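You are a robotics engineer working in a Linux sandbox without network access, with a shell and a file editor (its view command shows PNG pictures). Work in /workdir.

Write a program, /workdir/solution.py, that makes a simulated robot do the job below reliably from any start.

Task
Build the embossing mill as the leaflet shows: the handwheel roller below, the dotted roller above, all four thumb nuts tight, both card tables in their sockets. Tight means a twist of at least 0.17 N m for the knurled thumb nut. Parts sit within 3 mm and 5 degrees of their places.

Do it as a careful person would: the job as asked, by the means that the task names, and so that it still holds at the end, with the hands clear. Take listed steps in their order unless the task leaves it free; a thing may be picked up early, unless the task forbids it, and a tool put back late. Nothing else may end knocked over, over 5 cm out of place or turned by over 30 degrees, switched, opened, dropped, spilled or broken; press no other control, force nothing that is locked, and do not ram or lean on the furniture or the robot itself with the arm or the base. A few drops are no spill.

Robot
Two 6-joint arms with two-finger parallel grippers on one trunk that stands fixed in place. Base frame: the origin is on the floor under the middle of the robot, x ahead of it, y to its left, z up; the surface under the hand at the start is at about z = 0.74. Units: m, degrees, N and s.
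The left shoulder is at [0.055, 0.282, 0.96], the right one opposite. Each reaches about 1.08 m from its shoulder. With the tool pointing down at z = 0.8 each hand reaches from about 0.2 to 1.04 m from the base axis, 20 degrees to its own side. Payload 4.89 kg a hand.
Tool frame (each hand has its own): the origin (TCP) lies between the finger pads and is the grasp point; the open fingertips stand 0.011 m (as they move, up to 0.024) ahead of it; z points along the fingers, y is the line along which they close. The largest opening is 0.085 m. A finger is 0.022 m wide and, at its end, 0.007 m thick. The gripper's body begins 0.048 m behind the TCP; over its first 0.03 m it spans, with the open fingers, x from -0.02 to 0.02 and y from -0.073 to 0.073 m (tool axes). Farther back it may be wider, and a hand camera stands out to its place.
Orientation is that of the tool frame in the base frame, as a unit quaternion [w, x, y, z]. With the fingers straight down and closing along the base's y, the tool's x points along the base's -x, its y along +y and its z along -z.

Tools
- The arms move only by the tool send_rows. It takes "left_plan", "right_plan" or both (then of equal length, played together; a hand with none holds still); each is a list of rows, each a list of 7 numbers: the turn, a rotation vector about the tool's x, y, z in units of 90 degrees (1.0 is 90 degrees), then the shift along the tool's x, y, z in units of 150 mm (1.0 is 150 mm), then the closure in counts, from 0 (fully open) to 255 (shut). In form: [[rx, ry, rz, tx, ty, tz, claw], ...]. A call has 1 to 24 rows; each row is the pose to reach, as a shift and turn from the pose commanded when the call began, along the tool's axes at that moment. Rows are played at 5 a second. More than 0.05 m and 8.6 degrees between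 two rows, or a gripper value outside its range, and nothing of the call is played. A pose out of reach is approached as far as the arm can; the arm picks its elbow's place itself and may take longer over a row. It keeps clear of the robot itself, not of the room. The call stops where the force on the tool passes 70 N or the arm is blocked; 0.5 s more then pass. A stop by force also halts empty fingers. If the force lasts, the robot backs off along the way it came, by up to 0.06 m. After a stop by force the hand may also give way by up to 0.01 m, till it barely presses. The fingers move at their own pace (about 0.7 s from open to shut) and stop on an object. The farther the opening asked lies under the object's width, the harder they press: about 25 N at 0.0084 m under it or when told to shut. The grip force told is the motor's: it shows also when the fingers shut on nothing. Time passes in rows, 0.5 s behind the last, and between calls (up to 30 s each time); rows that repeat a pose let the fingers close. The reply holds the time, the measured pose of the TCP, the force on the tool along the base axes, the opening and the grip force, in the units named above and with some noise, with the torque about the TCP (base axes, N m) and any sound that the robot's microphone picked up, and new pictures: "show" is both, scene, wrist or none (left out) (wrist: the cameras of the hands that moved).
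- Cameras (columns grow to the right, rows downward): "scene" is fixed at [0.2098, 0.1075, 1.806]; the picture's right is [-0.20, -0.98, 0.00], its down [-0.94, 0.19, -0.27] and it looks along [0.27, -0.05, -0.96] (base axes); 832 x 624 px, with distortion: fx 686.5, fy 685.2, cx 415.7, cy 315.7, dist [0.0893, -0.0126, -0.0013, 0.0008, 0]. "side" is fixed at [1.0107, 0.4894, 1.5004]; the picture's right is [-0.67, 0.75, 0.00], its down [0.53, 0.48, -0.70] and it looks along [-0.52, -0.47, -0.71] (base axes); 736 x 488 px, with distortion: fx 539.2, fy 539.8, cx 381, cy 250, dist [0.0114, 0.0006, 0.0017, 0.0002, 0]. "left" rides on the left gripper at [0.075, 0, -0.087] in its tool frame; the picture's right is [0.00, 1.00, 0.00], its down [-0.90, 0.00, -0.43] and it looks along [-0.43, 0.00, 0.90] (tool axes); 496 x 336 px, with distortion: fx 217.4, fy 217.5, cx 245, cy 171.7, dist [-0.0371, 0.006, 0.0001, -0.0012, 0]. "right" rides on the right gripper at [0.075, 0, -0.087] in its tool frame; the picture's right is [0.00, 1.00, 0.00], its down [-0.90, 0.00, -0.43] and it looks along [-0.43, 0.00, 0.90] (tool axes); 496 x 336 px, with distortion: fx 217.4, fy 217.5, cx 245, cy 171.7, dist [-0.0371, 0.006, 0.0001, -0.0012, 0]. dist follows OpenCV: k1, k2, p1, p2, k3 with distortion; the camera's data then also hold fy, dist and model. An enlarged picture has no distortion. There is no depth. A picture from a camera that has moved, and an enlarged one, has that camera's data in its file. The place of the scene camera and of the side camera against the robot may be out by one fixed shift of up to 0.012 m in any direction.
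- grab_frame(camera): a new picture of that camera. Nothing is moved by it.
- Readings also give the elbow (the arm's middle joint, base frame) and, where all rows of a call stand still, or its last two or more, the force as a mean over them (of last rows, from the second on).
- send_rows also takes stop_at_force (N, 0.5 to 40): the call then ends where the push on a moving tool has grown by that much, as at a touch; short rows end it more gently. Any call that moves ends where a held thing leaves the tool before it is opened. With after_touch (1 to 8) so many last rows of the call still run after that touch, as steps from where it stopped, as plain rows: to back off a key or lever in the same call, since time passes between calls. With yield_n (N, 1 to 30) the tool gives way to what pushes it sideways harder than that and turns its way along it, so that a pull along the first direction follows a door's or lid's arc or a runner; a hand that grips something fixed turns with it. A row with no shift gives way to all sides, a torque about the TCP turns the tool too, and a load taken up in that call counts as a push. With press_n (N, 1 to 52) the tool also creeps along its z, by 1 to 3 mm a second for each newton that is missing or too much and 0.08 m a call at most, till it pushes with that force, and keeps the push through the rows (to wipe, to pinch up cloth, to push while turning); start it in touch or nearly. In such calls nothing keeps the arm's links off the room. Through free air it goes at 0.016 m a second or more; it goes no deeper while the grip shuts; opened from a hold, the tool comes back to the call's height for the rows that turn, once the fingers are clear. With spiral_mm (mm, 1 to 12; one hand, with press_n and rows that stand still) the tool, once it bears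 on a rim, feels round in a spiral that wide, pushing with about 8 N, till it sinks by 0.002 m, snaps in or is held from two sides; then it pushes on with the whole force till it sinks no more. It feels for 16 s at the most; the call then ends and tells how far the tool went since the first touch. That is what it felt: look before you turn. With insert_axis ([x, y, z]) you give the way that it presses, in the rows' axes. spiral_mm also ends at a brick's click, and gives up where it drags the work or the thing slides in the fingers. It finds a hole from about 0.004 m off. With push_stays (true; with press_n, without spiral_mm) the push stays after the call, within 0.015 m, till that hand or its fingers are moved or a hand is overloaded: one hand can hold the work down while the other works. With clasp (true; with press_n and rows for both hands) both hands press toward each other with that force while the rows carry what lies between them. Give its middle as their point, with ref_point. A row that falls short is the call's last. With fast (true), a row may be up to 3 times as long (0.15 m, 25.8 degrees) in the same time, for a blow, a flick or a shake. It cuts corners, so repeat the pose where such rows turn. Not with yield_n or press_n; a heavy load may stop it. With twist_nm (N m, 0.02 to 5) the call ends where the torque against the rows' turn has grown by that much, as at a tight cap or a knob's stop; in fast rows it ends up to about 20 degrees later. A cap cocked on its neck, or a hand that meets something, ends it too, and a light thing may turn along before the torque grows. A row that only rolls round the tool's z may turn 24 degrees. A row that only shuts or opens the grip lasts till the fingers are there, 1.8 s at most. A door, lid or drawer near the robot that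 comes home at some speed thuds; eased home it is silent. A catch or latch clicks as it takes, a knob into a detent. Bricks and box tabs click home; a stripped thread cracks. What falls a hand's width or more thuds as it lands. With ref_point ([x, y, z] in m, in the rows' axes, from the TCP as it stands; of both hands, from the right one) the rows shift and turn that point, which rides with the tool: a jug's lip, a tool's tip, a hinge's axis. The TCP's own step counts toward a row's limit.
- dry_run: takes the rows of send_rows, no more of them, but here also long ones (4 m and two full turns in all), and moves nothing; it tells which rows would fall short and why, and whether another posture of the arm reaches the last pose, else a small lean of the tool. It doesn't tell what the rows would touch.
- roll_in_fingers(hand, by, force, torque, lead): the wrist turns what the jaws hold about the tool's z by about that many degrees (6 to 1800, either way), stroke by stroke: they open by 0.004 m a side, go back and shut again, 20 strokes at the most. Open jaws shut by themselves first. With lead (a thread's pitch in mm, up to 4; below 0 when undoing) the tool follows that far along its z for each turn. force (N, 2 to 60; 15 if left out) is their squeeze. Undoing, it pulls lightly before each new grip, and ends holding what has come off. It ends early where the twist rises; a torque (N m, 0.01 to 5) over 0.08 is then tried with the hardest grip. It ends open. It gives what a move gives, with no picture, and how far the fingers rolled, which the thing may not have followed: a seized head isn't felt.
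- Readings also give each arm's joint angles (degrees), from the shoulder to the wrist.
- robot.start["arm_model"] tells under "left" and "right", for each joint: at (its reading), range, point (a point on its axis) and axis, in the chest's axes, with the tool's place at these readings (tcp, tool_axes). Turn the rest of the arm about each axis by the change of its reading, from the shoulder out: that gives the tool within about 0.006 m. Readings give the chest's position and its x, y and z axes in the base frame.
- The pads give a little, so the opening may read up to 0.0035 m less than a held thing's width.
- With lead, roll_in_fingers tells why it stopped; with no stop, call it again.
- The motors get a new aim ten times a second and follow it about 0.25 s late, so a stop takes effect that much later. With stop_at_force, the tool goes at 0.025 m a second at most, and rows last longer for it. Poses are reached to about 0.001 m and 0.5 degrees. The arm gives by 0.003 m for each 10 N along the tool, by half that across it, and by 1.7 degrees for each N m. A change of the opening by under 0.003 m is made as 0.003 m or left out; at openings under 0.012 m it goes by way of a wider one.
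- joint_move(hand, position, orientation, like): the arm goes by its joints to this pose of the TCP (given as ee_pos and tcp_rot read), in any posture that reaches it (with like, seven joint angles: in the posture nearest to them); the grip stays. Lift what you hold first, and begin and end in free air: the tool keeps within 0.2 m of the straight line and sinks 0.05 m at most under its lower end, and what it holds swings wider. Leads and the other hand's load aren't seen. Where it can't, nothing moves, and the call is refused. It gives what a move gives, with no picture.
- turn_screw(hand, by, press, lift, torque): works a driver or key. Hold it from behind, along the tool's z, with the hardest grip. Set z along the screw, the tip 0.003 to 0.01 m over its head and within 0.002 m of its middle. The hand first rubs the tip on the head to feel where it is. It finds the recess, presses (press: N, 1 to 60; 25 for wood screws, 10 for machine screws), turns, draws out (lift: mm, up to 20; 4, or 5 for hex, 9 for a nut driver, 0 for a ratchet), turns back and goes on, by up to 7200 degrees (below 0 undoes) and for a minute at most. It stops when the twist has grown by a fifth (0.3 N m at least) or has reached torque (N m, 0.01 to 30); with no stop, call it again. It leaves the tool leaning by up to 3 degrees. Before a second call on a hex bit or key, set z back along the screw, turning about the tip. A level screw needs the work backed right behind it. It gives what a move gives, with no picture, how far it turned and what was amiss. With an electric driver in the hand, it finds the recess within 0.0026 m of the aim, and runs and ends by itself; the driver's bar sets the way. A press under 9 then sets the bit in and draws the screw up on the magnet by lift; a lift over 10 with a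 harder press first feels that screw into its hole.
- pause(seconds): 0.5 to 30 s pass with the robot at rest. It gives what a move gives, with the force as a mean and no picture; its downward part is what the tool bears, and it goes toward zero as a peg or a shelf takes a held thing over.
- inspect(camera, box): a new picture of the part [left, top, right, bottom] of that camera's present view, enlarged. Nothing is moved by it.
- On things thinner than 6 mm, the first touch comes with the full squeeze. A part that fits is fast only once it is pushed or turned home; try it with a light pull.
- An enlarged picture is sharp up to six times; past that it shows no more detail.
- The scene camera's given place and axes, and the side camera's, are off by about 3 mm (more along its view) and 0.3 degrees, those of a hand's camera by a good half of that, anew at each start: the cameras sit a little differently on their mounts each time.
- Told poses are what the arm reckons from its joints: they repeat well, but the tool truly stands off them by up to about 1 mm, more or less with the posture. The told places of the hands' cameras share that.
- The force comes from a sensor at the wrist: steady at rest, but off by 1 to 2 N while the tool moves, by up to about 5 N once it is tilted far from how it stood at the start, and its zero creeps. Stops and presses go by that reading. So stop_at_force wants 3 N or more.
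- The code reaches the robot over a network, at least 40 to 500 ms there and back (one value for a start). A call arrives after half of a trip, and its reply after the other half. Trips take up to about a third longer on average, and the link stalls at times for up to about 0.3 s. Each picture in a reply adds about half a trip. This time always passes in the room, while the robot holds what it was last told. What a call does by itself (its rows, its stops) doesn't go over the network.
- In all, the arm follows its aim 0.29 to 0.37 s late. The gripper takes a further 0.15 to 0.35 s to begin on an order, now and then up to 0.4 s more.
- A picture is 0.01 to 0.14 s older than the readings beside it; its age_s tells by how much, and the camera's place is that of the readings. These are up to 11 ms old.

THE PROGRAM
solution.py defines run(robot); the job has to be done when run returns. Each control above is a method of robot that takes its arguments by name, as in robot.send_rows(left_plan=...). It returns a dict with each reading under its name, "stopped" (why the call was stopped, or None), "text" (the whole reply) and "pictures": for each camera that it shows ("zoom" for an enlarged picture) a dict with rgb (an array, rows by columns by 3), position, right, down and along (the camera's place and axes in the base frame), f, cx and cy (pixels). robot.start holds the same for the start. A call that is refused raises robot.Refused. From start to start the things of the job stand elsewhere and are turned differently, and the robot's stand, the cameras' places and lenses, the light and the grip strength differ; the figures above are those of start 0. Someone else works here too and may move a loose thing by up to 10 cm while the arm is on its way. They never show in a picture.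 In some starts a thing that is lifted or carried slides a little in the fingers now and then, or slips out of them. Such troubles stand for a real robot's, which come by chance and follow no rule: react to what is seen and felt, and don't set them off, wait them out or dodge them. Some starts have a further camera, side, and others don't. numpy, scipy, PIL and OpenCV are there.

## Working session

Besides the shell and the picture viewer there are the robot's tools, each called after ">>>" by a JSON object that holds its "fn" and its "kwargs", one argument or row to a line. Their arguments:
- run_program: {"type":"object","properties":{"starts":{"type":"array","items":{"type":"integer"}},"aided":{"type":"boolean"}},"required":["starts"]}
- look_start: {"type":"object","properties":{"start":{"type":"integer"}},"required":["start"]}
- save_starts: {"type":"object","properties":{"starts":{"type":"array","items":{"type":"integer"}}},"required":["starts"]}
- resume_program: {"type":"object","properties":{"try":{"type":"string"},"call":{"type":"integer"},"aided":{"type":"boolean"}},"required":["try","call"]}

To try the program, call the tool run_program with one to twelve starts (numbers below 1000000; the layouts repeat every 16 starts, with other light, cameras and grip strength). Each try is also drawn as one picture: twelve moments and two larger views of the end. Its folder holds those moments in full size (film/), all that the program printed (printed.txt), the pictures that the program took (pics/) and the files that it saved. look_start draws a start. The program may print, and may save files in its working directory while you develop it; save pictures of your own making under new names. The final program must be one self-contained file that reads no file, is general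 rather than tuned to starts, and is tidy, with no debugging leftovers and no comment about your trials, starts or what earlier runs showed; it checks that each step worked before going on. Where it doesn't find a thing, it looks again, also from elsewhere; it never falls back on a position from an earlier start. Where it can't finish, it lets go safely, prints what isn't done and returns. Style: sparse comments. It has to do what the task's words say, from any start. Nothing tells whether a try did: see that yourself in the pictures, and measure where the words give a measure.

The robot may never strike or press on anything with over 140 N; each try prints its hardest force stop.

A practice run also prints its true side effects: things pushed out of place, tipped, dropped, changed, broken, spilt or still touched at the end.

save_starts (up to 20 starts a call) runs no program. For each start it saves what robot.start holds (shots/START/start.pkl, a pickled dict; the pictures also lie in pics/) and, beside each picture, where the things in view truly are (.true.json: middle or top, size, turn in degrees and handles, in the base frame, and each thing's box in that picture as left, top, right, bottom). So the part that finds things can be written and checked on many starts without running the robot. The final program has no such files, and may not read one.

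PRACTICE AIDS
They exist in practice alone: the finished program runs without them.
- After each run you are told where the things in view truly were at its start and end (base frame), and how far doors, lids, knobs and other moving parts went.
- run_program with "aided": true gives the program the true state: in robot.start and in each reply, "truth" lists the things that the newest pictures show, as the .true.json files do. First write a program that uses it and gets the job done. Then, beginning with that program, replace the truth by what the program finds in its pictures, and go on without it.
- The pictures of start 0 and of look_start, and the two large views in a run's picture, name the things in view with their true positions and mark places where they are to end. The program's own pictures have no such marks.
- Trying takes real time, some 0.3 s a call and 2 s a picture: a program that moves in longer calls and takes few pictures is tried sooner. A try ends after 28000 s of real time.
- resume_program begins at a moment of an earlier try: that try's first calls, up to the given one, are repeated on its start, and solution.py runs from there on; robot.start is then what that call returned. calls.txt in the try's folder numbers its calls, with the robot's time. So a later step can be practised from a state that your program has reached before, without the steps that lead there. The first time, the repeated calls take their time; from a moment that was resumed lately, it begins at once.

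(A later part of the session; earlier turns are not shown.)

```bash
cd /workdir && wc -l src/*.py && cat mk.sh && cat src/a_geom.py src/b_models.py
```

```text
  205 src/a_geom.py
  196 src/b_models.py
  179 src/c_fit.py
  279 src/d_find.py
  160 src/e_arm.py
  142 src/f_plan.py
  441 src/g_job.py
 1602 total
cd /workdir; cat src/[a-g]_*.py > solution.py; for f in "$@"; do cat tmp/$f.py >> solution.py; done; python3 -c "import solution" && wc -l solution.py
"""Builds the embossing mill: finds each part by its edges, sets it in place and checks it."""
import functools
import itertools
from collections import namedtuple

import cv2
import numpy as np
from scipy import ndimage
from scipy.spatial.distance import cdist
from scipy.spatial.transform import Rotation

MM = 1e-3
EX, EY, EZ = np.eye(3)
HANDS = ("left", "right")
RNG = np.random.default_rng(0)
DOWN = np.diag([-1.0, 1.0, -1.0])
WIDEST, HAND_LENGTH, WRIST_AHEAD, WRIST_ASIDE = 0.085, 0.242, 0.1, 0.133


# ---------------------------------------------------------------- poses (4 x 4, metres)

def unit(v):
    v = np.asarray(v, float)
    return v / np.maximum(np.linalg.norm(v, axis=-1, keepdims=True), 1e-12)


def turn(axis, degrees):
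    return Rotation.from_rotvec(unit(axis) * np.radians(degrees)).as_matrix()


def pose(p=(0, 0, 0), rot=None):
    out = np.eye(4)
    out[:3, 3] = p
    if rot is not None:
        out[:3, :3] = rot
    return out


def inv(t):
    return pose(-t[:3, :3].T @ t[:3, 3], t[:3, :3].T)


def apply(t, points):
    return np.asarray(points) @ t[:3, :3].T + t[:3, 3]


def shifted(t, by):
    return pose(t[:3, 3] + by, t[:3, :3])


def nudged(t, delta):
    """The pose shifted by delta[:3] and turned about its own origin by the vector delta[3:]."""
    return pose(t[:3, 3] + delta[:3], Rotation.from_rotvec(delta[3:]).as_matrix() @ t[:3, :3])


def rotvec(a, b):
    return Rotation.from_matrix(b[:3, :3] @ a[:3, :3].T).as_rotvec()


def angle(a, b):
    return np.degrees(np.linalg.norm(rotvec(a, b)))


def gap(a, b):
    return np.linalg.norm(a[:3, 3] - b[:3, 3])


def between(u, v):
    return np.degrees(np.arccos(np.clip(unit(u) @ unit(v), -1, 1)))


def swing(u, v):
    """The smallest turn that takes direction u to direction v."""
    axis = np.cross(u, v)
    if np.linalg.norm(axis) < 1e-9:
        axis = np.cross(u, EX if abs(u[0]) < 0.9 else EY)
    return turn(axis, between(u, v))


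def heading(v):
    return np.degrees(np.arctan2(v[1], v[0]))


def box(middle, half):
    return middle + np.array(list(itertools.product((-1, 1), repeat=3))) * half


# ---------------------------------------------------------------- shapes (given in mm)

class Shape:
    """Boxes and rods that fill a part, and the edges that a camera sees on it."""

    def __init__(self, size):
        self.size = size * MM
        self.boxes, self.rods, self.rounds = [], [], []
        self.points, self.tangents = np.zeros((0, 3)), np.zeros((0, 3))
        self.weights = np.zeros(0)

    def add(self, points, tangents, weight):
        self.points = np.vstack([self.points, points * MM])
        self.tangents = np.vstack([self.tangents, np.broadcast_to(tangents, points.shape)])
        self.weights = np.r_[self.weights, np.full(len(points), weight)]

    def line(self, a, b, step=3.0, weight=1.0):
        a, b = np.array(a, float), np.array(b, float)
        n = max(1, int(np.linalg.norm(b - a) / step))
        self.add(a + np.outer((np.arange(n) + 0.5) / n, b - a), unit(b - a), weight)

    def arc(self, centre, u, v, radius, degrees=360, n=16, weight=1.0):
        a = np.radians(degrees) * (np.arange(n)[:, None] + 0.5) / n
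        self.add(centre + radius * (np.cos(a) * u + np.sin(a) * v), np.cos(a) * v - np.sin(a) * u, weight)

    def frame(self, lo, hi, z, inset=0.0, step=3.0, weight=1.0):
        for x in (lo[0], hi[0]):
            self.line((x, lo[1] + inset, z), (x, hi[1] - inset, z), step, weight)
        for y in (lo[1], hi[1]):
            self.line((lo[0] + inset, y, z), (hi[0] - inset, y, z), step, weight)

    def box(self, lo, hi, edges=True, step=3.0):
        lo, hi = np.minimum(lo, hi).astype(float), np.maximum(lo, hi).astype(float)
        self.boxes.append(((lo + hi) / 2 * MM, (hi - lo) / 2 * MM))
        if edges:
            self.frame(lo, hi, lo[2], step=step)
            self.frame(lo, hi, hi[2], step=step)
            for x, y in itertools.product((lo[0], hi[0]), (lo[1], hi[1])):
                self.line((x, y, lo[2]), (x, y, hi[2]), step)

    def rod(self, centre, axis, half, radius, step=3.0, weight=1.0):
        centre = np.array(centre, float)
        self.rods.append((centre * MM, axis, half * MM, radius * MM))
        n = max(2, int(2 * half / step))
        along = np.outer((np.arange(n) + 0.5) / n * 2 * half - half, np.eye(3)[axis])
        if weight:
            self.rounds.append(((centre + along) * MM, np.eye(3)[axis], radius * MM, weight))

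    def outline(self, eye):
        """Edge points, tangents and weights, with the silhouettes of the rods as seen from eye."""
        points, tangents, weights = [self.points], [self.tangents], [self.weights]
        for spine, axis, radius, weight in self.rounds:
            out = eye - spine[0]
            out -= axis * (out @ axis)
            c = min(radius / max(np.linalg.norm(out), 1e-6), 1.0)
            for side in (-1, 1):
                points.append(spine + radius * (c * unit(out) + side * np.sqrt(1 - c * c) * np.cross(axis, unit(out))))
                tangents.append(np.broadcast_to(axis, spine.shape))
                weights.append(np.full(len(spine), weight))
        return np.vstack(points), np.vstack(tangents), np.concatenate(weights)

    def hides(self, eye, points, grow):
        """Which points lie behind or inside this shape (grown by so much), seen from eye."""
        ray = points - eye
        ray = np.where(np.abs(ray) < 1e-9, 1e-9, ray)
        hidden = np.zeros(len(points), bool)
        for centre, half in self.boxes:
            a, b = (centre - half - grow - eye) / ray, (centre + half + grow - eye) / ray
            near, far = np.minimum(a, b).max(1), np.maximum(a, b).min(1)
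            hidden |= (near < far) & (near < 1) & (far > 0)
        for centre, axis, half, radius in self.rods:
            across = [k for k in range(3) if k != axis]
            o, d = (eye - centre)[across], ray[:, across]
            dd, od = (d * d).sum(1), d @ o
            root = np.sqrt(np.maximum(od * od - dd * (o @ o - (radius + grow) ** 2), 0))
            a, b = [(centre[axis] + s * (half + grow) - eye[axis]) / ray[:, axis] for s in (-1, 1)]
            near = np.maximum((-od - root) / dd, np.minimum(a, b))
            far = np.minimum((-od + root) / dd, np.maximum(a, b))
            hidden |= (near < far) & (near < 1) & (far > 0)
        return hidden

    def distance(self, points):
        """Signed distance of points from the shape."""
        best = np.full(len(points), np.inf)
        offsets = [np.abs(points - centre) - half for centre, half in self.boxes]
        for centre, axis, half, radius in self.rods:
            d = points - centre
            offsets.append(np.c_[np.abs(d[:, axis]) - half, np.linalg.norm(np.delete(d, axis, 1), axis=1) - radius])
        for q in offsets:
            best = np.minimum(best, np.linalg.norm(np.maximum(q, 0), axis=1) + np.minimum(q.max(1), 0))
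        return best

    def height(self, points, floor):
        """The top of the boxes over each point, or the floor."""
        top = np.zeros(len(points)) + floor
        for centre, half in self.boxes:
            over = (np.abs(points[:, :2] - centre[:2]) < half[:2]).all(1)
            top[over] = np.maximum(top[over], centre[2] + half[2])
        return top

    def skin(self):
        return self.dotted(4 * MM)

    def dotted(self, step):
        """Points spread over the surface."""
        def spread(half):
            return np.linspace(-half, half, int(np.ceil(2 * half / step)) + 1)

        out = []
        for centre, half in self.boxes:
            grid = np.stack(np.meshgrid(*[spread(h) for h in half]), -1).reshape(-1, 3)
            out.append(centre + grid[(np.abs(grid) > half - 1e-9).any(1)])
        for centre, axis, half, radius in self.rods:
            a = np.linspace(0, 2 * np.pi, 4 * int(np.ceil(1.6 * radius / step)), endpoint=False)
            ring = np.insert(radius * np.c_[np.cos(a), np.sin(a)], axis, 0, 1)
            out += [centre + ring + s * np.eye(3)[axis] for s in spread(half)]
        return np.vstack(out)


def block_shape(height, grooves):
    s, h = Shape(40), height / 2
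    s.box((-39, -10, -h), (39, 10, h), edges=False)
    for face, end in itertools.product((-1, 1), repeat=2):
        z, groove = face * h, 5.1 if face in grooves else 0
        s.line((39 * end, -10, z), (39 * end, 10, z), 2)
        s.line((39 * end, 10 * face, -h), (39 * end, 10 * face, h))
        s.arc((28 * end, 0, z), EX, EY, 3.4)
        for k in (-1, 1):
            s.line((groove * k, 10 * end, z), (39 * k, 10 * end, z))
        if groove:
            s.line((groove * end, -10, z), (groove * end, 10, z), 1.5)
            s.arc((0, 10 * end, z), EX, -face * EZ, groove, 180, 10)
    return s


def roller_shape(wheel):
    s = Shape(90)
    s.rod((0, 0, 0), 1, 58.4, 13)
    for k in (-1, 1):
        end = 98 if wheel and k < 0 else 82
        s.arc((0, 58.4 * k, 0), EX, EZ, 13, n=28)
        s.arc((0, 59.4 * k, 0), EX, EZ, 12, n=28)
        s.rod((0, k * (59.4 + end) / 2, 0), 1, (end - 59.4) / 2, 5)
        s.arc((0, end * k, 0), EX, EZ, 4.8)
        if wheel:
            s.arc((0, -106 + 7.5 * k, 0), EX, EZ, 21.8, n=36)
    if wheel:
        s.rod((0, -106, 0), 1, 6.5, 22.6)
    return s


def nut_shape():
    s = Shape(11)
    s.rod((0, 0, 1.5), 2, 4.4, 11.1, 1.5)
    s.rod((0, 0, 1.5), 2, 5, 10.6, weight=0)
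    s.rod((0, 0, -5), 2, 1.5, 7, 1.5)
    for z, radius, n in ((6.5, 10.7, 40), (-2.9, 11.1, 40), (-6.5, 7, 24), (6.5, 3.9, 24), (-6.5, 3.5, 20)):
        s.arc((0, 0, z), EX, EY, radius, n=n)
    return s


def table_shape():
    s = Shape(56)
    s.box((-12, -30, -23.5), (12, 30, 5.5))
    s.box((-25, -56, 5.5), (25, 56, 9.5))
    for k in (-1, 1):
        s.box((-25, 52 * k, 9.5), (25, 56 * k, 23.5), step=2.5)
    return s


def base_shape():
    s = Shape(90)
    s.box((-62, -86, 0), (62, 86, 18), edges=False)
    s.box((-64, -88, 2), (64, 88, 16), edges=False)
    for k, z in itertools.product((-1, 1), (2, 16)):
        s.rod((62 * k, 0, z), 1, 84, 2, 5, 0.5)
        s.rod((0, 86 * k, z), 0, 60, 2, 5, 0.5)
    for e in (-1, 1):
        x = 42 * e
        s.frame((x - 12.5, -30.5), (x + 12.5, 30.5), 28, 1, 2.5)
        s.frame((x - 16.5, -34.5), (x + 16.5, 34.5), 28, 3, 2.5)
        for k in (-1, 1):
            s.box((x + 12.5 * k, -34.5, 18), (x + 16.5 * k, 34.5, 28), edges=False)
            s.box((x - 12.5, 30.5 * k, 18), (x + 12.5, 34.5 * k, 28), edges=False)
            s.rod((28 * e, 70 * k, 48), 2, 30, 2.9)
            s.rod((28 * e, 70 * k, 85.5), 2, 7.5, 3.0, 1.5)
            s.arc((28 * e, 70 * k, 94), EX, EY, 2.1, n=8)
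    return s


def fingertip(width):
    """How far the fingertips stand ahead of the TCP at this opening."""
    return np.sqrt((57.15 * MM) ** 2 - (width / 2 - 5.5 * MM) ** 2) - 32.5 * MM


@functools.lru_cache(64)
def gripper_shape(width, camera=False):
    s, w, tip = Shape(100), width / MM / 2, fingertip(width) / MM
    for k in (-1, 1):
        for half, inner, outer, front, back in ((11, w, w + 7, tip, tip - 38), (8, w + 7, w + 13, tip - 7, tip - 40),
                                                (14, w, w + 33, tip - 40, tip - 58), (19, 0.4 * w, 62 + w / 4, tip - 58, -92)):
            s.box((-half, inner * k, back), (half, outer * k, front), edges=False)
    s.box((-19, -40, -100), (19, 40, -47), edges=False)
    s.box((-56, -17, -123), (-30, 17, -84), edges=False)
    if camera:
        s.box((30, -17, -120), (93, 17, -83), edges=False)
    s.rod((0, 0, -150), 2, 50, 39, weight=0)
    return s


def board_shape():
    s = Shape(400)
    s.box((-225, -380, -9), (105, 380, 0), edges=False)
    return s


def cradles_shape():
    s = Shape(200)
    for y, k in itertools.product((-183, -47, 47, 183), (-1, 1)):
        s.box((-145, y - 6, 0), (-145 + 16 * k, y + 6, 20), edges=False)
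        s.box((-145 + 6 * k, y - 6, 20), (-145 + 16 * k, y + 6, 30), edges=False)
    return s


Grasp = namedtuple("Grasp", "at width cost")


def grasps_at(point, axis, width, depths, asides=(0,)):
    """Tool poses in a part's frame that close on a point along an axis, from all round it."""
    first, width = EX if abs(axis[2]) > 0.9 else EZ, width * MM
    for a, sign in itertools.product(np.arange(0, 360, 7.5), (1, -1)):
        y, z = sign * axis, turn(axis, a) @ first
        centred = pose(np.array(point) * MM - z * fingertip(width), np.c_[np.cross(y, z), y, z])
        for depth, aside in itertools.product(depths, asides):
            cost = 0.2 * np.linalg.norm(point) + (max(depths) - depth) * (1 + 0.2 * abs(aside)) + 0.05 * aside ** 2
            yield Grasp(centred @ pose((aside * MM, 0, depth * MM)), width, cost)


class Kind:
    """A kind of part: its looks, the ways it can lie, its grips, and its places on the base (mm)."""

    def __init__(self, name, shape, colour, rests, twins, grips, slots, entry, axis=None, push=10, rise=0):
        self.name, self.shape, self.skin, self.colour, self.rests = name, shape, shape.skin, colour, rests
        self.axis, self.push, self.entry, self.rise = axis, push, entry * MM, rise * MM
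        self.twins = [pose(rot=t) for t in twins]
        self.slots = [pose(np.array(s) * MM) for s in slots]
        self.grasps = [g for grip in grips for g in grasps_at(*grip)]

    def leans(self):
        """Ways to lean on something that look different, some 20 degrees apart."""
        if self.axis is not None:
            return [turn(EX, a) for a in (range(-30, 31, 10) if self.axis == 1 else range(0, 181, 20))]
        ups = [turn(EZ, 137.5 * i) @ (np.sqrt(1 - z * z), 0, z) for i, z in enumerate(np.linspace(-0.99, 0.99, 80))]
        return [swing(up, EZ) for up in ups if np.argmax([apply(t, up) @ (1, 0, 1) for t in self.twins]) == 0]

    def squared(self, at):
        """The same pose, with a round part spun about its axis till its x is level and its z points up."""
        if self.axis is None or abs(at[2, self.axis]) > 0.9999:
            return at
        axis = at[:3, self.axis]
        x = unit(np.cross(axis, EZ))
        return pose(at[:3, 3], np.c_[x, axis, np.cross(x, axis)] if self.axis == 1 else np.c_[x, np.cross(axis, x), axis])

    def sits(self, at, place, rise=0.0):
        """Whether a part at this pose is on a place, or up to so much above it."""
        turns = [angle(at, place @ t) if self.axis is None else between(at[:3, self.axis], (place @ t)[:3, self.axis])
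                 for t in self.twins]
        return min(turns) < 4 and gap(at, shifted(place, EZ * np.clip(at[2, 3] - place[2, 3], 0, rise))) < 2.7 * MM

    def stances(self, rest):
        """The turns about the vertical of one way to lie that look different."""
        own = [rest @ t[:3, :3] @ rest.T for t in self.twins]
        period = 360 / sum(t[2, 2] > 0.999 for t in own)
        n = int(np.ceil(np.radians(period) * self.shape.size / (4.5 * MM)))
        return [turn(EZ, period * i / n) @ rest for i in range(n)]


def make_kinds():
    """The kinds in the order of the leaflet. A grip is: point, closing axis, width, fingertip depths, side steps."""
    same, half = np.eye(3), [np.eye(3), turn(EZ, 180)]
    lying = [same, turn(EX, 90), turn(EY, 90), turn(EX, 180)]
    ochre, red = (0.25, 0.63, 4.0, 5.4, 0.23), (0.8, -0.07, 3.8, 5.1, 0.25)

    def block(name, height, grooves, colour, z):
        depths = (6, 3, 0, -2)
        grips = [((x, 0, 0), EY, 20, depths) for x in (0, -14, 14, -28, 28)]
        grips += [((0, 0, 0), EX, 78, depths)] + [((x, 0, 0), EZ, height, depths) for x in (-16, 16)]
        both = len(grooves) == 2
        return Kind(name, block_shape(height, grooves), colour, lying[:3] if both else lying,
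                    half + [turn(EX, 180), turn(EY, 180)] * both, grips, [(0, 70, z), (0, -70, z)], 94 - z + height / 2)

    def roller(name, wheel, colour, z):
        grips = [((0, y - 10 * wheel, 0), EX, 26, (8, 6, 4)) for y in (0, -15, 15, -30, 30)]
        return Kind(name, roller_shape(wheel), colour, [same], [same] if wheel else half, grips, [(0, 0, z)], 13, axis=1)

    spins = [turn(EZ, a) for a in range(0, 360, 15)]
    nut = Kind("thumb nut", nut_shape(), (0.02, 0.0, 4.3, 5.5, 0.19), [same, turn(EX, 40), turn(EX, 90), turn(EX, 180)], spins,
               [((0, 0, 1.5), t[:, 1], 21.8, (5, 3.5, 2, 0.5), (0, -4, 4, -8, 8)) for t in spins[:12]],
               [(x, y, 86.5) for x in (-28, 28) for y in (70, -70)], 8, axis=2, rise=6)
    table = Kind("card table", table_shape(), (0.04, 0.11, 4.7, 5.7, 0.15),
                 [same] + [turn(EX, a) for a in (13, 45, 90)] + [turn(EY, a) for a in (20, 65, 90, 180)], half,
                 [((x, y, 17), EY, 4.5, (6, 4, 2, 0)) for x in (-14, 14) for y in (-54, 54)]
                 + [((0, y, 7.5), EX, 50, (8,)) for y in (0, -25, 25)]
                 + [((0, 0, -12), EX, 24, (6, 2)), ((0, 0, -12), EY, 60, (6, 2))],
                 [(-42, 0, 41.5), (42, 0, 41.5)], 10, push=5)
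    return [block("lower block", 20, (1,), ochre, 28), roller("handwheel roller", True, (-0.05, -0.06, 4.1, 4.9, 0.145), 38),
            block("spacer block", 26, (-1, 1), (-0.01, -0.02, 3.5, 4.6, 0.14), 51), roller("dotted roller", False, ochre, 64),
            block("bearing cap", 16, (-1,), red, 72), nut, table]


BASE, BOARD, CRADLES, KINDS = base_shape(), board_shape(), cradles_shape(), make_kinds()
NUT, TABLE, GREEN = KINDS[5], KINDS[6], (-0.35, 0.11, 4.3, 5.7, 0.185)
```

```bash
cd /workdir && cat src/c_fit.py src/d_find.py
```

```text
# ---------------------------------------------------------------- fitting shapes to pictures

class View:
    """An undistorted picture with its camera's pose, and what stands in front of the parts."""

    def __init__(self, picture, mount=np.eye(4)):
        u, _, vt = np.linalg.svd(np.array([picture[k] for k in ("right", "down", "along")], float).T)
        self.told = pose(picture["position"], u @ vt)
        self.pose = self.told @ mount
        self.f, self.centre = float(picture["f"]), np.array([picture["cx"], picture["cy"]]) - 0.5
        self.rgb = np.asarray(picture["rgb"])
        self.size = np.array(self.rgb.shape[1::-1])
        self.log = cv2.GaussianBlur(np.log(self.rgb + np.float32(25)), (0, 0), 0.7)
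        self.covers = []

    @property
    def eye(self):
        return self.pose[:3, 3]

    def project(self, points):
        c = apply(inv(self.pose), points)
        return self.centre + self.f * c[..., :2] / np.maximum(c[..., 2:], 1e-3)

    def holds(self, pixels, margin=2):
        return ((pixels > margin) & (pixels < self.size - 1 - margin)).all(-1)

    def sample(self, image, pixels):
        flat = pixels.reshape(len(pixels), -1, 2).astype(np.float32)
        out = cv2.remap(image, flat, None, cv2.INTER_LINEAR, borderMode=cv2.BORDER_REPLICATE)
        return out.reshape(pixels.shape[:-1] + image.shape[2:])


class Outline:
    """The edges of a posed shape that one view shows."""

    def __init__(self, view, shape, at, covers=(), clip=True):
        eye = apply(inv(at), view.eye)
        points, tangents, weights = shape.outline(eye)
        keep = ~shape.hides(eye, points, -0.25 * MM)
        points, tangents, weights = apply(at, points[keep]), tangents[keep] @ at[:3, :3].T, weights[keep]
        pixels = view.project(points)
        along = view.project(points + tangents * 0.1 * MM) - pixels
        depth = (points - view.eye) @ view.pose[:3, 2]
        length = np.linalg.norm(along, axis=1) * depth / (view.f * 0.1 * MM)
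        weights = weights * np.minimum(length, 1)
        keep = (depth > 0.02) & (length > 0.25) & (view.holds(pixels) | (not clip))
        for other, where, grow in list(covers) + view.covers:
            back = inv(where)
            keep &= ~other.hides(apply(back, view.eye), apply(back, points), grow)
        self.points, self.pixels, self.depth, self.weights = points[keep], pixels[keep], depth[keep], weights[keep]
        self.along, self.count = unit(along[keep]), keep.sum()
        self.normals = np.c_[-self.along[:, 1], self.along[:, 0]]


class Edges(Outline):
    """An outline with the contrast across each of its points."""

    def __init__(self, view, shape, at, reach, covers=()):
        super().__init__(view, shape, at, covers)
        if not self.count:
            return
        self.scale = view.f / np.median(self.depth)
        slope = ((self.pixels - view.centre) * self.normals).sum(1) / view.f
        self.pull = (np.c_[self.normals, -slope] * (view.f / self.depth)[:, None]) @ view.pose[:3, :3].T
        self.jacobian = np.c_[self.pull, np.cross(self.points - at[:3, 3], self.pull)]
        self.reach = int(np.clip(reach * self.scale, 4, 120))
        across = np.arange(-self.reach - 1, self.reach + 2)
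        taps = np.linspace(-1, 1, 5) * np.clip(0.8 * MM * self.scale, 1.5, 4)
        grid = (self.pixels[:, None, None] + across[None, :, None, None] * self.normals[:, None, None]
                + taps[None, None, :, None] * self.along[:, None, None])
        strip = view.sample(view.log, grid).mean(2)
        self.step = np.linalg.norm(strip[:, 2:] - strip[:, :-2], axis=2)
        beside = ndimage.grey_opening(self.step, size=(1, 9), mode="nearest")
        sharp = np.maximum(self.step - beside - 0.008, 0)
        self.peaks = (self.step >= ndimage.maximum_filter1d(self.step, 3, axis=1)) * sharp / (sharp + 0.05)
        self.peaks[:, [0, -1]] = 0

    def response(self, slack):
        """For each edge point and offset in pixels, how well a contrast within slack supports it."""
        width = max(slack * self.scale, 0.9)
        offsets = np.arange(-int(2 * width) - 1, int(2 * width) + 2)
        log = ndimage.grey_dilation(np.log(self.peaks + 1e-4), structure=-0.5 * (offsets[None] / width) ** 2,
                                    mode="constant", cval=-9)
        return np.exp(log)

    def matches(self, slack):
        """The offset in pixels of the likeliest contrast near each point, and its strength."""
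        width = max(slack * self.scale, 1.0)
        value = self.peaks * np.exp(-0.5 * (np.arange(-self.reach, self.reach + 1) / width) ** 2)
        k = np.clip(value.argmax(1), 1, 2 * self.reach - 1)
        rows = np.arange(self.count)
        a, b, c = (self.step[rows, k + d] for d in (-1, 0, 1))
        return k - self.reach + np.clip(0.5 * (a - c) / np.minimum(a - 2 * b + c, -1e-6), -0.5, 0.5), value[rows, k]


def seen_edges(views, shape, at, reach, covers):
    return [e for e in (Edges(v, shape, at, reach, covers) for v in views) if e.count > 3]


def freedom(shift, degrees, axes=np.eye(3)):
    """Columns that span the motions a fit may make, each as long as the motion that is expected."""
    basis = np.diag(np.r_[np.broadcast_to(shift, 3) * MM, np.radians(np.broadcast_to(degrees, 3))])
    return np.kron(np.eye(2), axes) @ basis[:, basis.any(0)]


def search(views, shape, at, basis, covers=(), rounds=(1.0, 0.45, 0.2), tries=700):
    """Random search for the pose whose edges meet the most contrast."""
    for spread in rounds:
        span = spread * np.linalg.norm((np.abs(basis[:3]) + shape.size * np.abs(basis[3:])), axis=1).max()
        edges = seen_edges(views, shape, at, 2.5 * span, covers)
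        if not edges:
            break
        mean, root = np.zeros(basis.shape[1]), spread * np.eye(basis.shape[1])
        for slack in (0.25, 0.18, 0.12, 0.08):
            draws = mean + np.vstack([np.zeros(len(mean)), RNG.standard_normal((tries, len(mean))) @ root.T])
            scores = 0
            for e in edges:
                table = (e.response(slack * span) * e.weights[:, None]).astype(np.float32)
                index = np.clip(np.rint(draws @ (e.jacobian @ basis).T).astype(int) + e.reach, 0, 2 * e.reach)
                scores = scores + table.ravel()[index + np.arange(e.count) * table.shape[1]].sum(1)
            best = draws[np.argsort(-scores)[:tries // 25]]
            mean = best[:3].mean(0)
            root = np.linalg.cholesky((best - mean).T @ (best - mean) / len(best) + (0.04 * spread) ** 2 * np.eye(len(mean)))
        at = nudged(at, basis @ best[0])
    return at


def polish(views, shape, at, basis, covers=(), slacks=(0.8, 0.6, 0.4, 0.3, 0.2, 0.2)):
    """Least squares on the nearest contrasts."""
    moved = np.zeros(basis.shape[1])
    for slack in slacks:
        normal, pull = np.eye(len(moved)), -moved
        for e in seen_edges(views, shape, at, 3 * slack * MM, covers):
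            offset, strength = e.matches(slack * MM)
            jacobian, weight = e.jacobian @ basis, strength * e.weights
            normal += jacobian.T @ (jacobian * weight[:, None])
            pull = pull + jacobian.T @ (offset * weight)
        step = np.linalg.solve(normal, pull)
        moved += step
        at = nudged(at, basis @ step)
    return at


def support(views, shape, at, covers=(), slack=0.3):
    """Mean contrast on the visible edges, and how much edge is in view."""
    edges = [Edges(v, shape, at, 3 * slack * MM, covers) for v in views]
    seen = sum(e.weights.sum() for e in edges)
    found = sum(e.matches(slack * MM)[1] @ e.weights for e in edges if e.count)
    return found / max(seen, 1.0), seen


def calibrate(views, shape, at):
    """The shape's pose and the error of the hand camera's mount that agree with all views."""
    mount, moved = inv(views[0].told) @ views[0].pose, np.zeros(12)
    basis = np.diag(np.r_[[5 * MM] * 3, np.radians([0.05, 0.05, 1]), np.array([1.5, 1.5, 2.5]) * MM, np.radians([0.15] * 3)])
    own = [polish([v], shape, search([v], shape, at, freedom(3, 0.5)), freedom(2, 1)) for v in views]
    fits = []
    for view, fit in zip(views, own):
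        e = Edges(view, shape, fit, MM)
        weight = e.matches(0.2 * MM)[1] * e.weights
        spread = np.linalg.inv(e.jacobian.T @ (e.jacobian * weight[:, None]) + 1e4 * np.eye(6))
        fits.append((inv(view.pose) @ fit, np.linalg.inv(spread + np.diag(np.r_[[0.3 * MM] * 3, [1e-3] * 3] ** 2))))
    for _ in range(4):
        normal, pull = np.eye(12), -moved
        for view, (seen, trust) in zip(views, fits):
            camera = view.told @ mount
            fit, rot = camera @ seen, camera[:3, :3]
            lever = np.cross(rot.T, fit[:3, 3] - camera[:3, 3]).T
            jacobian = np.c_[np.eye(6), -np.block([[rot, lever], [np.zeros((3, 3)), rot]])] @ basis
            normal += jacobian.T @ trust @ jacobian
            pull = pull + jacobian.T @ trust @ np.r_[fit[:3, 3] - at[:3, 3], rotvec(at, fit)]
        step = np.linalg.solve(normal, pull)
        moved += step
        at, mount = nudged(at, (basis @ step)[:6]), mount @ nudged(np.eye(4), (basis @ step)[6:])
    for view in views:
        view.pose = view.told @ mount
    return at, mount


# ---------------------------------------------------------------- finding parts

Part = namedtuple("Part", "kind at score")
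SURE = 0.37
SPOKES = np.array([turn(EZ, a) @ EX for a in range(0, 360, 2)])


class Site:
    """The board, the base on it, and the parts that are built in."""

    def __init__(self, board, drift=np.eye(4), built=()):
        self.board, self.base, self.floor = board, board @ drift, board[2, 3]
        self.solids = [(BASE, self.base), (CRADLES, board)] + [(kind.shape, self.base @ slot) for kind, slot in built]

    def covers(self, parts=()):
        return [(shape, at, 0.5 * MM) for shape, at in self.solids + [(p.kind.shape, p.at) for p in parts]]

    def over_ground(self, points):
        """How high the points stand over the table top, the board and its cradles."""
        local = apply(inv(self.board), points)
        return local[:, 2] - CRADLES.height(local, BOARD.height(local, -9 * MM))

    def possible(self, part, others=()):
        """Whether a part can lie like this: on the table, short of the leaflet, and not inside anything."""
        x, y, _ = apply(inv(self.board), part.at[:3, 3])
        core = apply(part.at, 0.75 * part.kind.skin[::5])
        depths = [shape.distance(apply(inv(at), core)) for shape, at, _ in self.covers(others)] + [self.over_ground(core)]
        return x > -0.27 and (x < 0.15 or abs(y) > 0.27) and all((d < -1.5 * MM).mean() < 0.1 for d in depths)

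    def bears(self, part, others):
        """Whether anything is near enough to a part to hold it up."""
        skin = apply(part.at, part.kind.skin)
        return min([self.over_ground(skin).min()] + [s.distance(apply(inv(at), skin)).min() for s, at, _ in self.covers(others)]) < 5 * MM


def overhead(views, lo, hi, scale):
    """Joins views taken from one place into one that looks straight down, and tells which pixels they fill."""
    eye, size = views[0].eye, np.ceil((hi - lo)[:2] * scale).astype(int)
    level = np.array([[1 / scale, 0, lo[0]], [0, -1 / scale, hi[1]], [0, 0, lo[2]], [0, 0, 1]])
    total = np.full((size[1], size[0], 4), 1e-6, np.float32)
    for view in views:
        u, v = (np.minimum(np.arange(n), np.arange(n)[::-1]) for n in view.size)
        share = np.clip(np.minimum.outer(v, u), 1e-2, 80)[..., None] ** 2
        blurred = cv2.GaussianBlur(view.rgb.astype(np.float32), (0, 0), max(0.4 * view.f / (eye[2] - lo[2]) / scale, 0.3))
        lens = np.array([[view.f, 0, view.centre[0]], [0, view.f, view.centre[1]], [0, 0, 1]])
        total += cv2.warpPerspective(np.float32(np.dstack([blurred * share, share])), lens @ inv(view.pose)[:3] @ level, size,
                                     flags=cv2.INTER_LINEAR | cv2.WARP_INVERSE_MAP, borderMode=cv2.BORDER_REPLICATE)
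    camera = dict(position=eye, right=EX, down=-EY, along=-EZ, f=(eye[2] - lo[2]) * scale,
                  cx=(eye[0] - lo[0]) * scale + 0.5, cy=(hi[1] - eye[1]) * scale + 0.5)
    total, filled = np.dstack([cv2.convertScaleAbs(total[..., k] / total[..., 3]) for k in range(3)]), total[..., 3] > 4
    return View(dict(camera, rgb=total)), filled


def likeness(log, colour):
    """How well colours (logarithms) agree with: red over green, green over blue, darkest, brightest, tolerance."""
    red, green, blue = np.moveaxis(log, -1, 0)
    tint = np.hypot(red - green - colour[0], green - blue - colour[1]) / colour[4]
    shade = (green - np.clip(green, colour[2], colour[3])) / 0.2
    return np.exp(-0.5 * (tint ** 4 + shade ** 2))


def colour_match(views, kind, at):
    pixels = [v.project(apply(at, kind.skin)) for v in views]
    shown = np.concatenate([likeness(v.sample(v.log, p[None])[0], kind.colour)[v.holds(p)] for v, p in zip(views, pixels)])
    return min(shown.sum() / (0.55 * max(len(shown), 1)), 1.0)


class Finder:
    """Slides the outlines of the parts over an overhead view, their middles from lo to hi."""
    SCALE, CELL, RIM = 2000, 3, 80

    def __init__(self, views, site, lo, hi):
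        self.site, rim = site, self.RIM * self.CELL / self.SCALE
        self.top, self.filled = overhead(views, lo - (rim, rim, 0), hi + rim, self.SCALE)
        self.cells, self.busy = (slice(None, None, self.CELL),) * 2, np.zeros(self.filled.shape, np.float32)
        maps = np.array([self.contrast(*steps) for steps in self.slopes()])
        self.maps = maps - 0.4 * maps.mean(0)
        self.busy = cv2.dilate(np.clip(self.busy / 0.3 - 0.2, 0, 1), np.ones((3, 3)))

    def slopes(self):
        """For eight directions: how steeply the colour changes along each, and across it."""
        def slope(a):
            kernel = np.outer((1, 2, 1), (-1, 0, 1)) / 4
            kernel = kernel * np.cos(a) + kernel.T * np.sin(a)
            return np.sqrt(sum(cv2.filter2D(self.top.log[..., k], -1, kernel) ** 2 for k in range(3))) * self.filled

        return ((slope(a), slope(a + np.pi / 2)) for a in np.arange(8) * np.pi / 8)

    def contrast(self, step, other):
        np.maximum(self.busy, step, out=self.busy)
        step -= np.maximum(1.3 * other, cv2.morphologyEx(step, cv2.MORPH_OPEN, np.ones((7, 7)))) + 0.015
        step[step < 0] = 0
        return cv2.GaussianBlur(cv2.dilate(step / (step + 0.05), np.ones((5, 5))), (0, 0), 1.5)[self.cells].copy()

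    def silhouette(self, shape, at):
        mask, pixels = np.zeros(self.filled.shape, np.uint8), self.top.project(apply(at, shape.skin))
        mask[tuple(np.rint(pixels[self.top.holds(pixels)]).astype(int).T[::-1])] = 1
        return cv2.dilate(mask, cv2.getStructuringElement(cv2.MORPH_ELLIPSE, (11, 11)))

    def erase(self, shape, at):
        """Takes a known thing out of the evidence."""
        left = 1 - self.silhouette(shape, at)
        self.maps *= left[self.cells]
        self.busy *= left

    def spot(self, pixel, z):
        ray = self.top.pose[:3, :3] @ np.r_[(pixel - self.top.centre) / self.top.f, 1]
        return self.top.eye + ray * (z - self.top.eye[2]) / ray[2]

    def slide(self, kind, rot, lift, corner, size, colour):
        """The score of one stance at each cell of a tile."""
        middle = (corner + size / 2) * self.CELL
        at = pose(self.spot(middle, self.site.floor + lift - (kind.skin @ rot[2]).min()), rot)
        outline = Outline(self.top, kind.shape, at, clip=False)
        some = np.searchsorted(np.cumsum(outline.weights), (np.arange(48) + 0.5) / 48 * outline.weights.sum())
        normals = outline.normals[some] @ (1, 1j)
        order = np.argsort((normals ** 2 / np.sum(normals ** 2 + 1e-6)).real)
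        maps = [self.maps[k] for k in np.rint(np.angle(normals[order]) * 8 / np.pi).astype(int) % 8]
        edges = outline.pixels[some[order]]
        inside = self.top.project(apply(at, 0.85 * kind.skin[np.linspace(0, len(kind.skin) - 1, 14).astype(int)]))

        def mean(images, pixels):
            cells = corner + np.clip(np.rint((pixels - middle) / self.CELL), -self.RIM, self.RIM).astype(int)
            return np.maximum(sum(m[v:v + size[1], u:u + size[0]] for m, (u, v) in zip(images, cells)), 0) / len(cells)

        crosswise, lengthwise = mean(maps[:16], edges[:16]), mean(maps[16:], edges[16:])
        return np.sqrt(crosswise * lengthwise) * np.minimum(mean([colour] * 14, inside) / 0.55, 1)

    def guesses(self, kind, rests, lifts=(0,)):
        """Rough poses, the likeliest first: on the ground, or so high above the board."""
        colour = np.float32(likeness(self.top.log[self.cells], kind.colour) * self.filled[self.cells])
        cells, found = np.array(colour.shape[::-1]) - 2 * self.RIM, []
        count = np.ceil(cells / (160 * (self.top.eye[2] - self.site.floor) + 30)).astype(int)
        size = cells // count
        for corner, rest, lift in itertools.product(self.RIM + np.argwhere(np.ones(count)) * size, rests, lifts):
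            if colour[corner[1]:, corner[0]:][:size[1], :size[0]].sum() < 20:
                continue
            stances = kind.stances(self.site.board[:3, :3] @ rest)
            scores = np.array([self.slide(kind, rot, lift, corner, size, colour) for rot in stances])
            best = scores.max(0) * (1 if rest is kind.rests[0] else 0.92)
            for v, u in np.argwhere((best >= ndimage.maximum_filter(best, 9)) & (best > 0.12)):
                found.append((best[v, u], (corner + (u, v)) * self.CELL, stances[scores[:, v, u].argmax()], lift))
        for score, pixel, rot, lift in sorted(found, key=lambda f: -f[0]):
            at = pose(self.spot(pixel, self.site.floor + lift - (kind.skin @ rot[2]).min()), rot)
            yield Part(kind, at if lift else self.grounded(kind, at), score)

    def grounded(self, kind, at):
        """The pose, moved along the line of sight till the part rests on the ground."""
        z = at[2, 3] - np.percentile(self.site.over_ground(apply(at, kind.skin)), 2)
        return pose(self.spot(self.top.project(at[:3, 3]), z), at[:3, :3])

    def clutter(self, part):
        """How much contrast lies in a ring round the part."""
        inside = self.silhouette(part.kind.shape, part.at)
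        ring = cv2.dilate(inside, np.ones((25, 25))) > cv2.dilate(inside, np.ones((5, 5)))
        return self.busy[ring].mean() if ring.any() else 1.0


def refit(views, kind, at, basis, covers=()):
    """The best pose near a guess. A turn about a round part's own axis doesn't show."""
    if kind.axis is not None:
        basis = np.vstack([basis[:3], basis[3:] - np.outer(at[:3, kind.axis], at[:3, kind.axis] @ basis[3:])])
    at = polish(views, kind.shape, search(views, kind.shape, at, basis, covers), basis, covers)
    return Part(kind, at, support(views, kind.shape, at, covers)[0] * colour_match(views, kind, at))


def distinct(guesses, count, each):
    """The first guesses, but only a few of those that lie in one place."""
    taken = []
    for guess in guesses:
        if sum(gap(guess.at, t.at) < 0.8 * guess.kind.shape.size for t in taken) < each:
            taken.append(guess)
        if len(taken) == count:
            break
    return taken


def gather(finders, wanted, doubts):
    """The best parts that the finders show, as many of each kind as are wanted, large kinds first."""
    def doubt(part):
        aside = BOARD.distance(apply(inv(site.board), part.at[None, :3, 3]) * (1, 1, 0))[0]
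        return min(aside, 0.05) + sum(p.score for p in doubts if p.kind is part.kind and gap(p.at, part.at) < 0.03)

    sure, unsure, site = [], [], finders[0].site
    for finder, solid in itertools.product(finders, site.solids):
        finder.erase(*solid)
    for kind in sorted(wanted, key=lambda k: -k.shape.size):
        fits, taken = [], []
        for finder in finders:
            guesses = (g for g in finder.guesses(kind, kind.rests) if site.possible(g, sure))
            for guess in distinct(guesses, 3 * wanted[kind] + 6 + 3 * sum(p.kind is kind for p in doubts), 2):
                fit = refit([finder.top], kind, guess.at, freedom((1.5, 1.5, 0.5), (3, 3, 2)), site.covers(sure))
                score = 0.4 * fit.score + 0.6 * guess.score - 0.6 * finder.clutter(fit) - doubt(fit)
                fits.append(Part(kind, finder.grounded(kind, fit.at), score))
                DBG.append((fits[-1], guess.score, fit.score, finder.clutter(fit)))
        for fit in sorted(fits, key=lambda f: -f.score):
            if len(taken) < wanted[kind] and site.possible(fit, sure + taken):
                taken.append(fit)
        for part in taken:
            (sure if part.score > SURE else unsure).append(part)
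            for finder in finders if part.score > SURE else ():
                finder.erase(kind.shape, part.at)
    return sure + [p for p in unsure if site.possible(p, sure)]


def knurled(views, at):
    """How well stripes show on the side of a nut, where a view faces it."""
    side = apply(at, (10.8 * SPOKES[:, None] + np.outer(np.linspace(-1, 4, 6), EZ)) * MM)
    striped = [1.0] * 8
    for view in views:
        pixels = view.project(side)
        profile = view.sample(view.log, pixels).mean(1)
        step = np.linalg.norm(np.roll(profile, 1, 0) - np.roll(profile, -1, 0), axis=1)
        faces = (SPOKES @ at[:3, :3].T @ unit(view.eye - at[:3, 3]) > 0.6) & view.holds(pixels).all(1)
        striped += list(ndimage.maximum_filter1d(step > 0.1, 7, mode="wrap")[faces])
    return min(np.mean(striped) / 0.7, 1.0)


def right_way_up(views, at):
    """How well the face of a nut that is in view looks the part: the top is plain, the underside has a collar."""
    right = [0.8] * 8
    for view in views:
        facing = at[:3, 2] @ unit(view.eye - at[:3, 3])
        if abs(facing) > 0.6:
            face = apply(at, (SPOKES[:, None] * np.linspace(5, 9.2, 8)[:, None] + np.sign(facing) * 6.5 * EZ) * MM)
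            rays = ndimage.uniform_filter1d(view.sample(view.log, view.project(face)), 7, axis=0, mode="wrap")
            right += list((np.linalg.norm(rays[:, 2:] - rays[:, :-2], axis=2).max(1) > 0.06) == (facing < 0))
    return min(np.mean(right) / 0.8, 1.2)


def agreed(views, part, covers):
    """The part, scored by how its edges of every direction show from each side, and the weight of all evidence."""
    shape, shares, seen, whole = part.kind.shape, [], 0, 0
    for _, side in itertools.groupby(views, lambda v: tuple(v.eye.round(2))):
        side = list(side)
        edges = seen_edges(side, shape, part.at, MM, covers)
        amount = sum(e.weights.sum() for e in edges)
        seen, whole = seen + amount, whole + Outline(side[0], shape, part.at, clip=False).weights.sum()
        if edges:
            weights, found, normals = map(np.concatenate, zip(*[(e.weights, e.matches(0.3 * MM)[1], e.normals @ (1, 1j)) for e in edges]))
            order = np.argsort((normals ** 2 * np.conj(weights @ normals ** 2)).real)
            crosswise = order[np.cumsum(weights[order]) < 0.3 * amount + 1]
            share = np.average(found, weights=weights)
            shares.append((amount, min(share, np.sqrt(share * np.average(found[crosswise], weights=weights[crosswise])))))
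    shares = [share for amount, share in shares if amount >= 0.2 * seen] + [0]
    score = (max(shares) + 2 * sorted(shares)[-2:][0]) / 3 * min(seen / (0.5 * whole + 1), 1) * colour_match(views, part.kind, part.at)
    score *= knurled(views, part.at) * right_way_up(views, part.at) if part.kind is NUT else 1
    return part._replace(score=score), (score - 0.3 + 0.02 * part.at[2, 2]) * seen if score > SURE else score - 1


def identify(views, site, kind, near, span, others, hints=()):
    """The exact pose of a part whose middle lies within span of a point, from close views."""
    def fitted(at, *spread):
        return refit(views, kind, at, freedom(*spread), covers)

    def ranked(fits):
        weighed = [agreed(views, f, covers) for f in fits if site.possible(f) and site.bears(f, others)]
        return [part for part, _ in sorted(weighed, key=lambda w: -w[1])]

    covers, flip = site.covers(others), pose(EZ * 3 * MM * (kind is NUT), turn(EX, 180))
    finder = Finder([v for v in views if gap(v.pose, views[0].pose) < 5 * MM], site, near - span, near + span)
    best = ranked([fitted(at, (1, 1, 2), 1) for at in hints])
    for rests, lifts, enough in ((kind.rests, [0], 0.5), (kind.leans, [0], 0.44), (kind.leans, [0.018, 0.038, 0.058, 0.08], 0)):
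        guesses = distinct((g for g in finder.guesses(kind, rests, lifts) if site.possible(g)), 8 + 4 * len(lifts), 6)
        fits = ranked(fitted(g.at, (2, 2, 5), (6, 6, 3)) for g in guesses)[:4]
        fits = ranked(fits + [fitted(f.at, (1.5, 1.5, 3), (7, 7, 2)) for f in fits])
        best = ranked(best[:1] + fits[:1] + [fitted(f.at @ flip, 1, 2) for f in fits[:1]])
        if best and best[0].score > enough:
            break
    if not best:
        return Part(kind, pose(near), 0.0)
    best, face = best[0], np.round(best[0].at[2, :3])
    if kind.axis != 1 and between(best.at[2, :3], face) < 6:
        level = fitted(pose(best.at[:3, 3], swing(best.at[:3, :3] @ face, EZ) @ best.at[:3, :3]), 0.5, (0, 0, 0.4))
        best = best._replace(at=level.at) if level.score > 0.9 * best.score else best
    return best._replace(at=kind.squared(best.at))
DBG=[]
```

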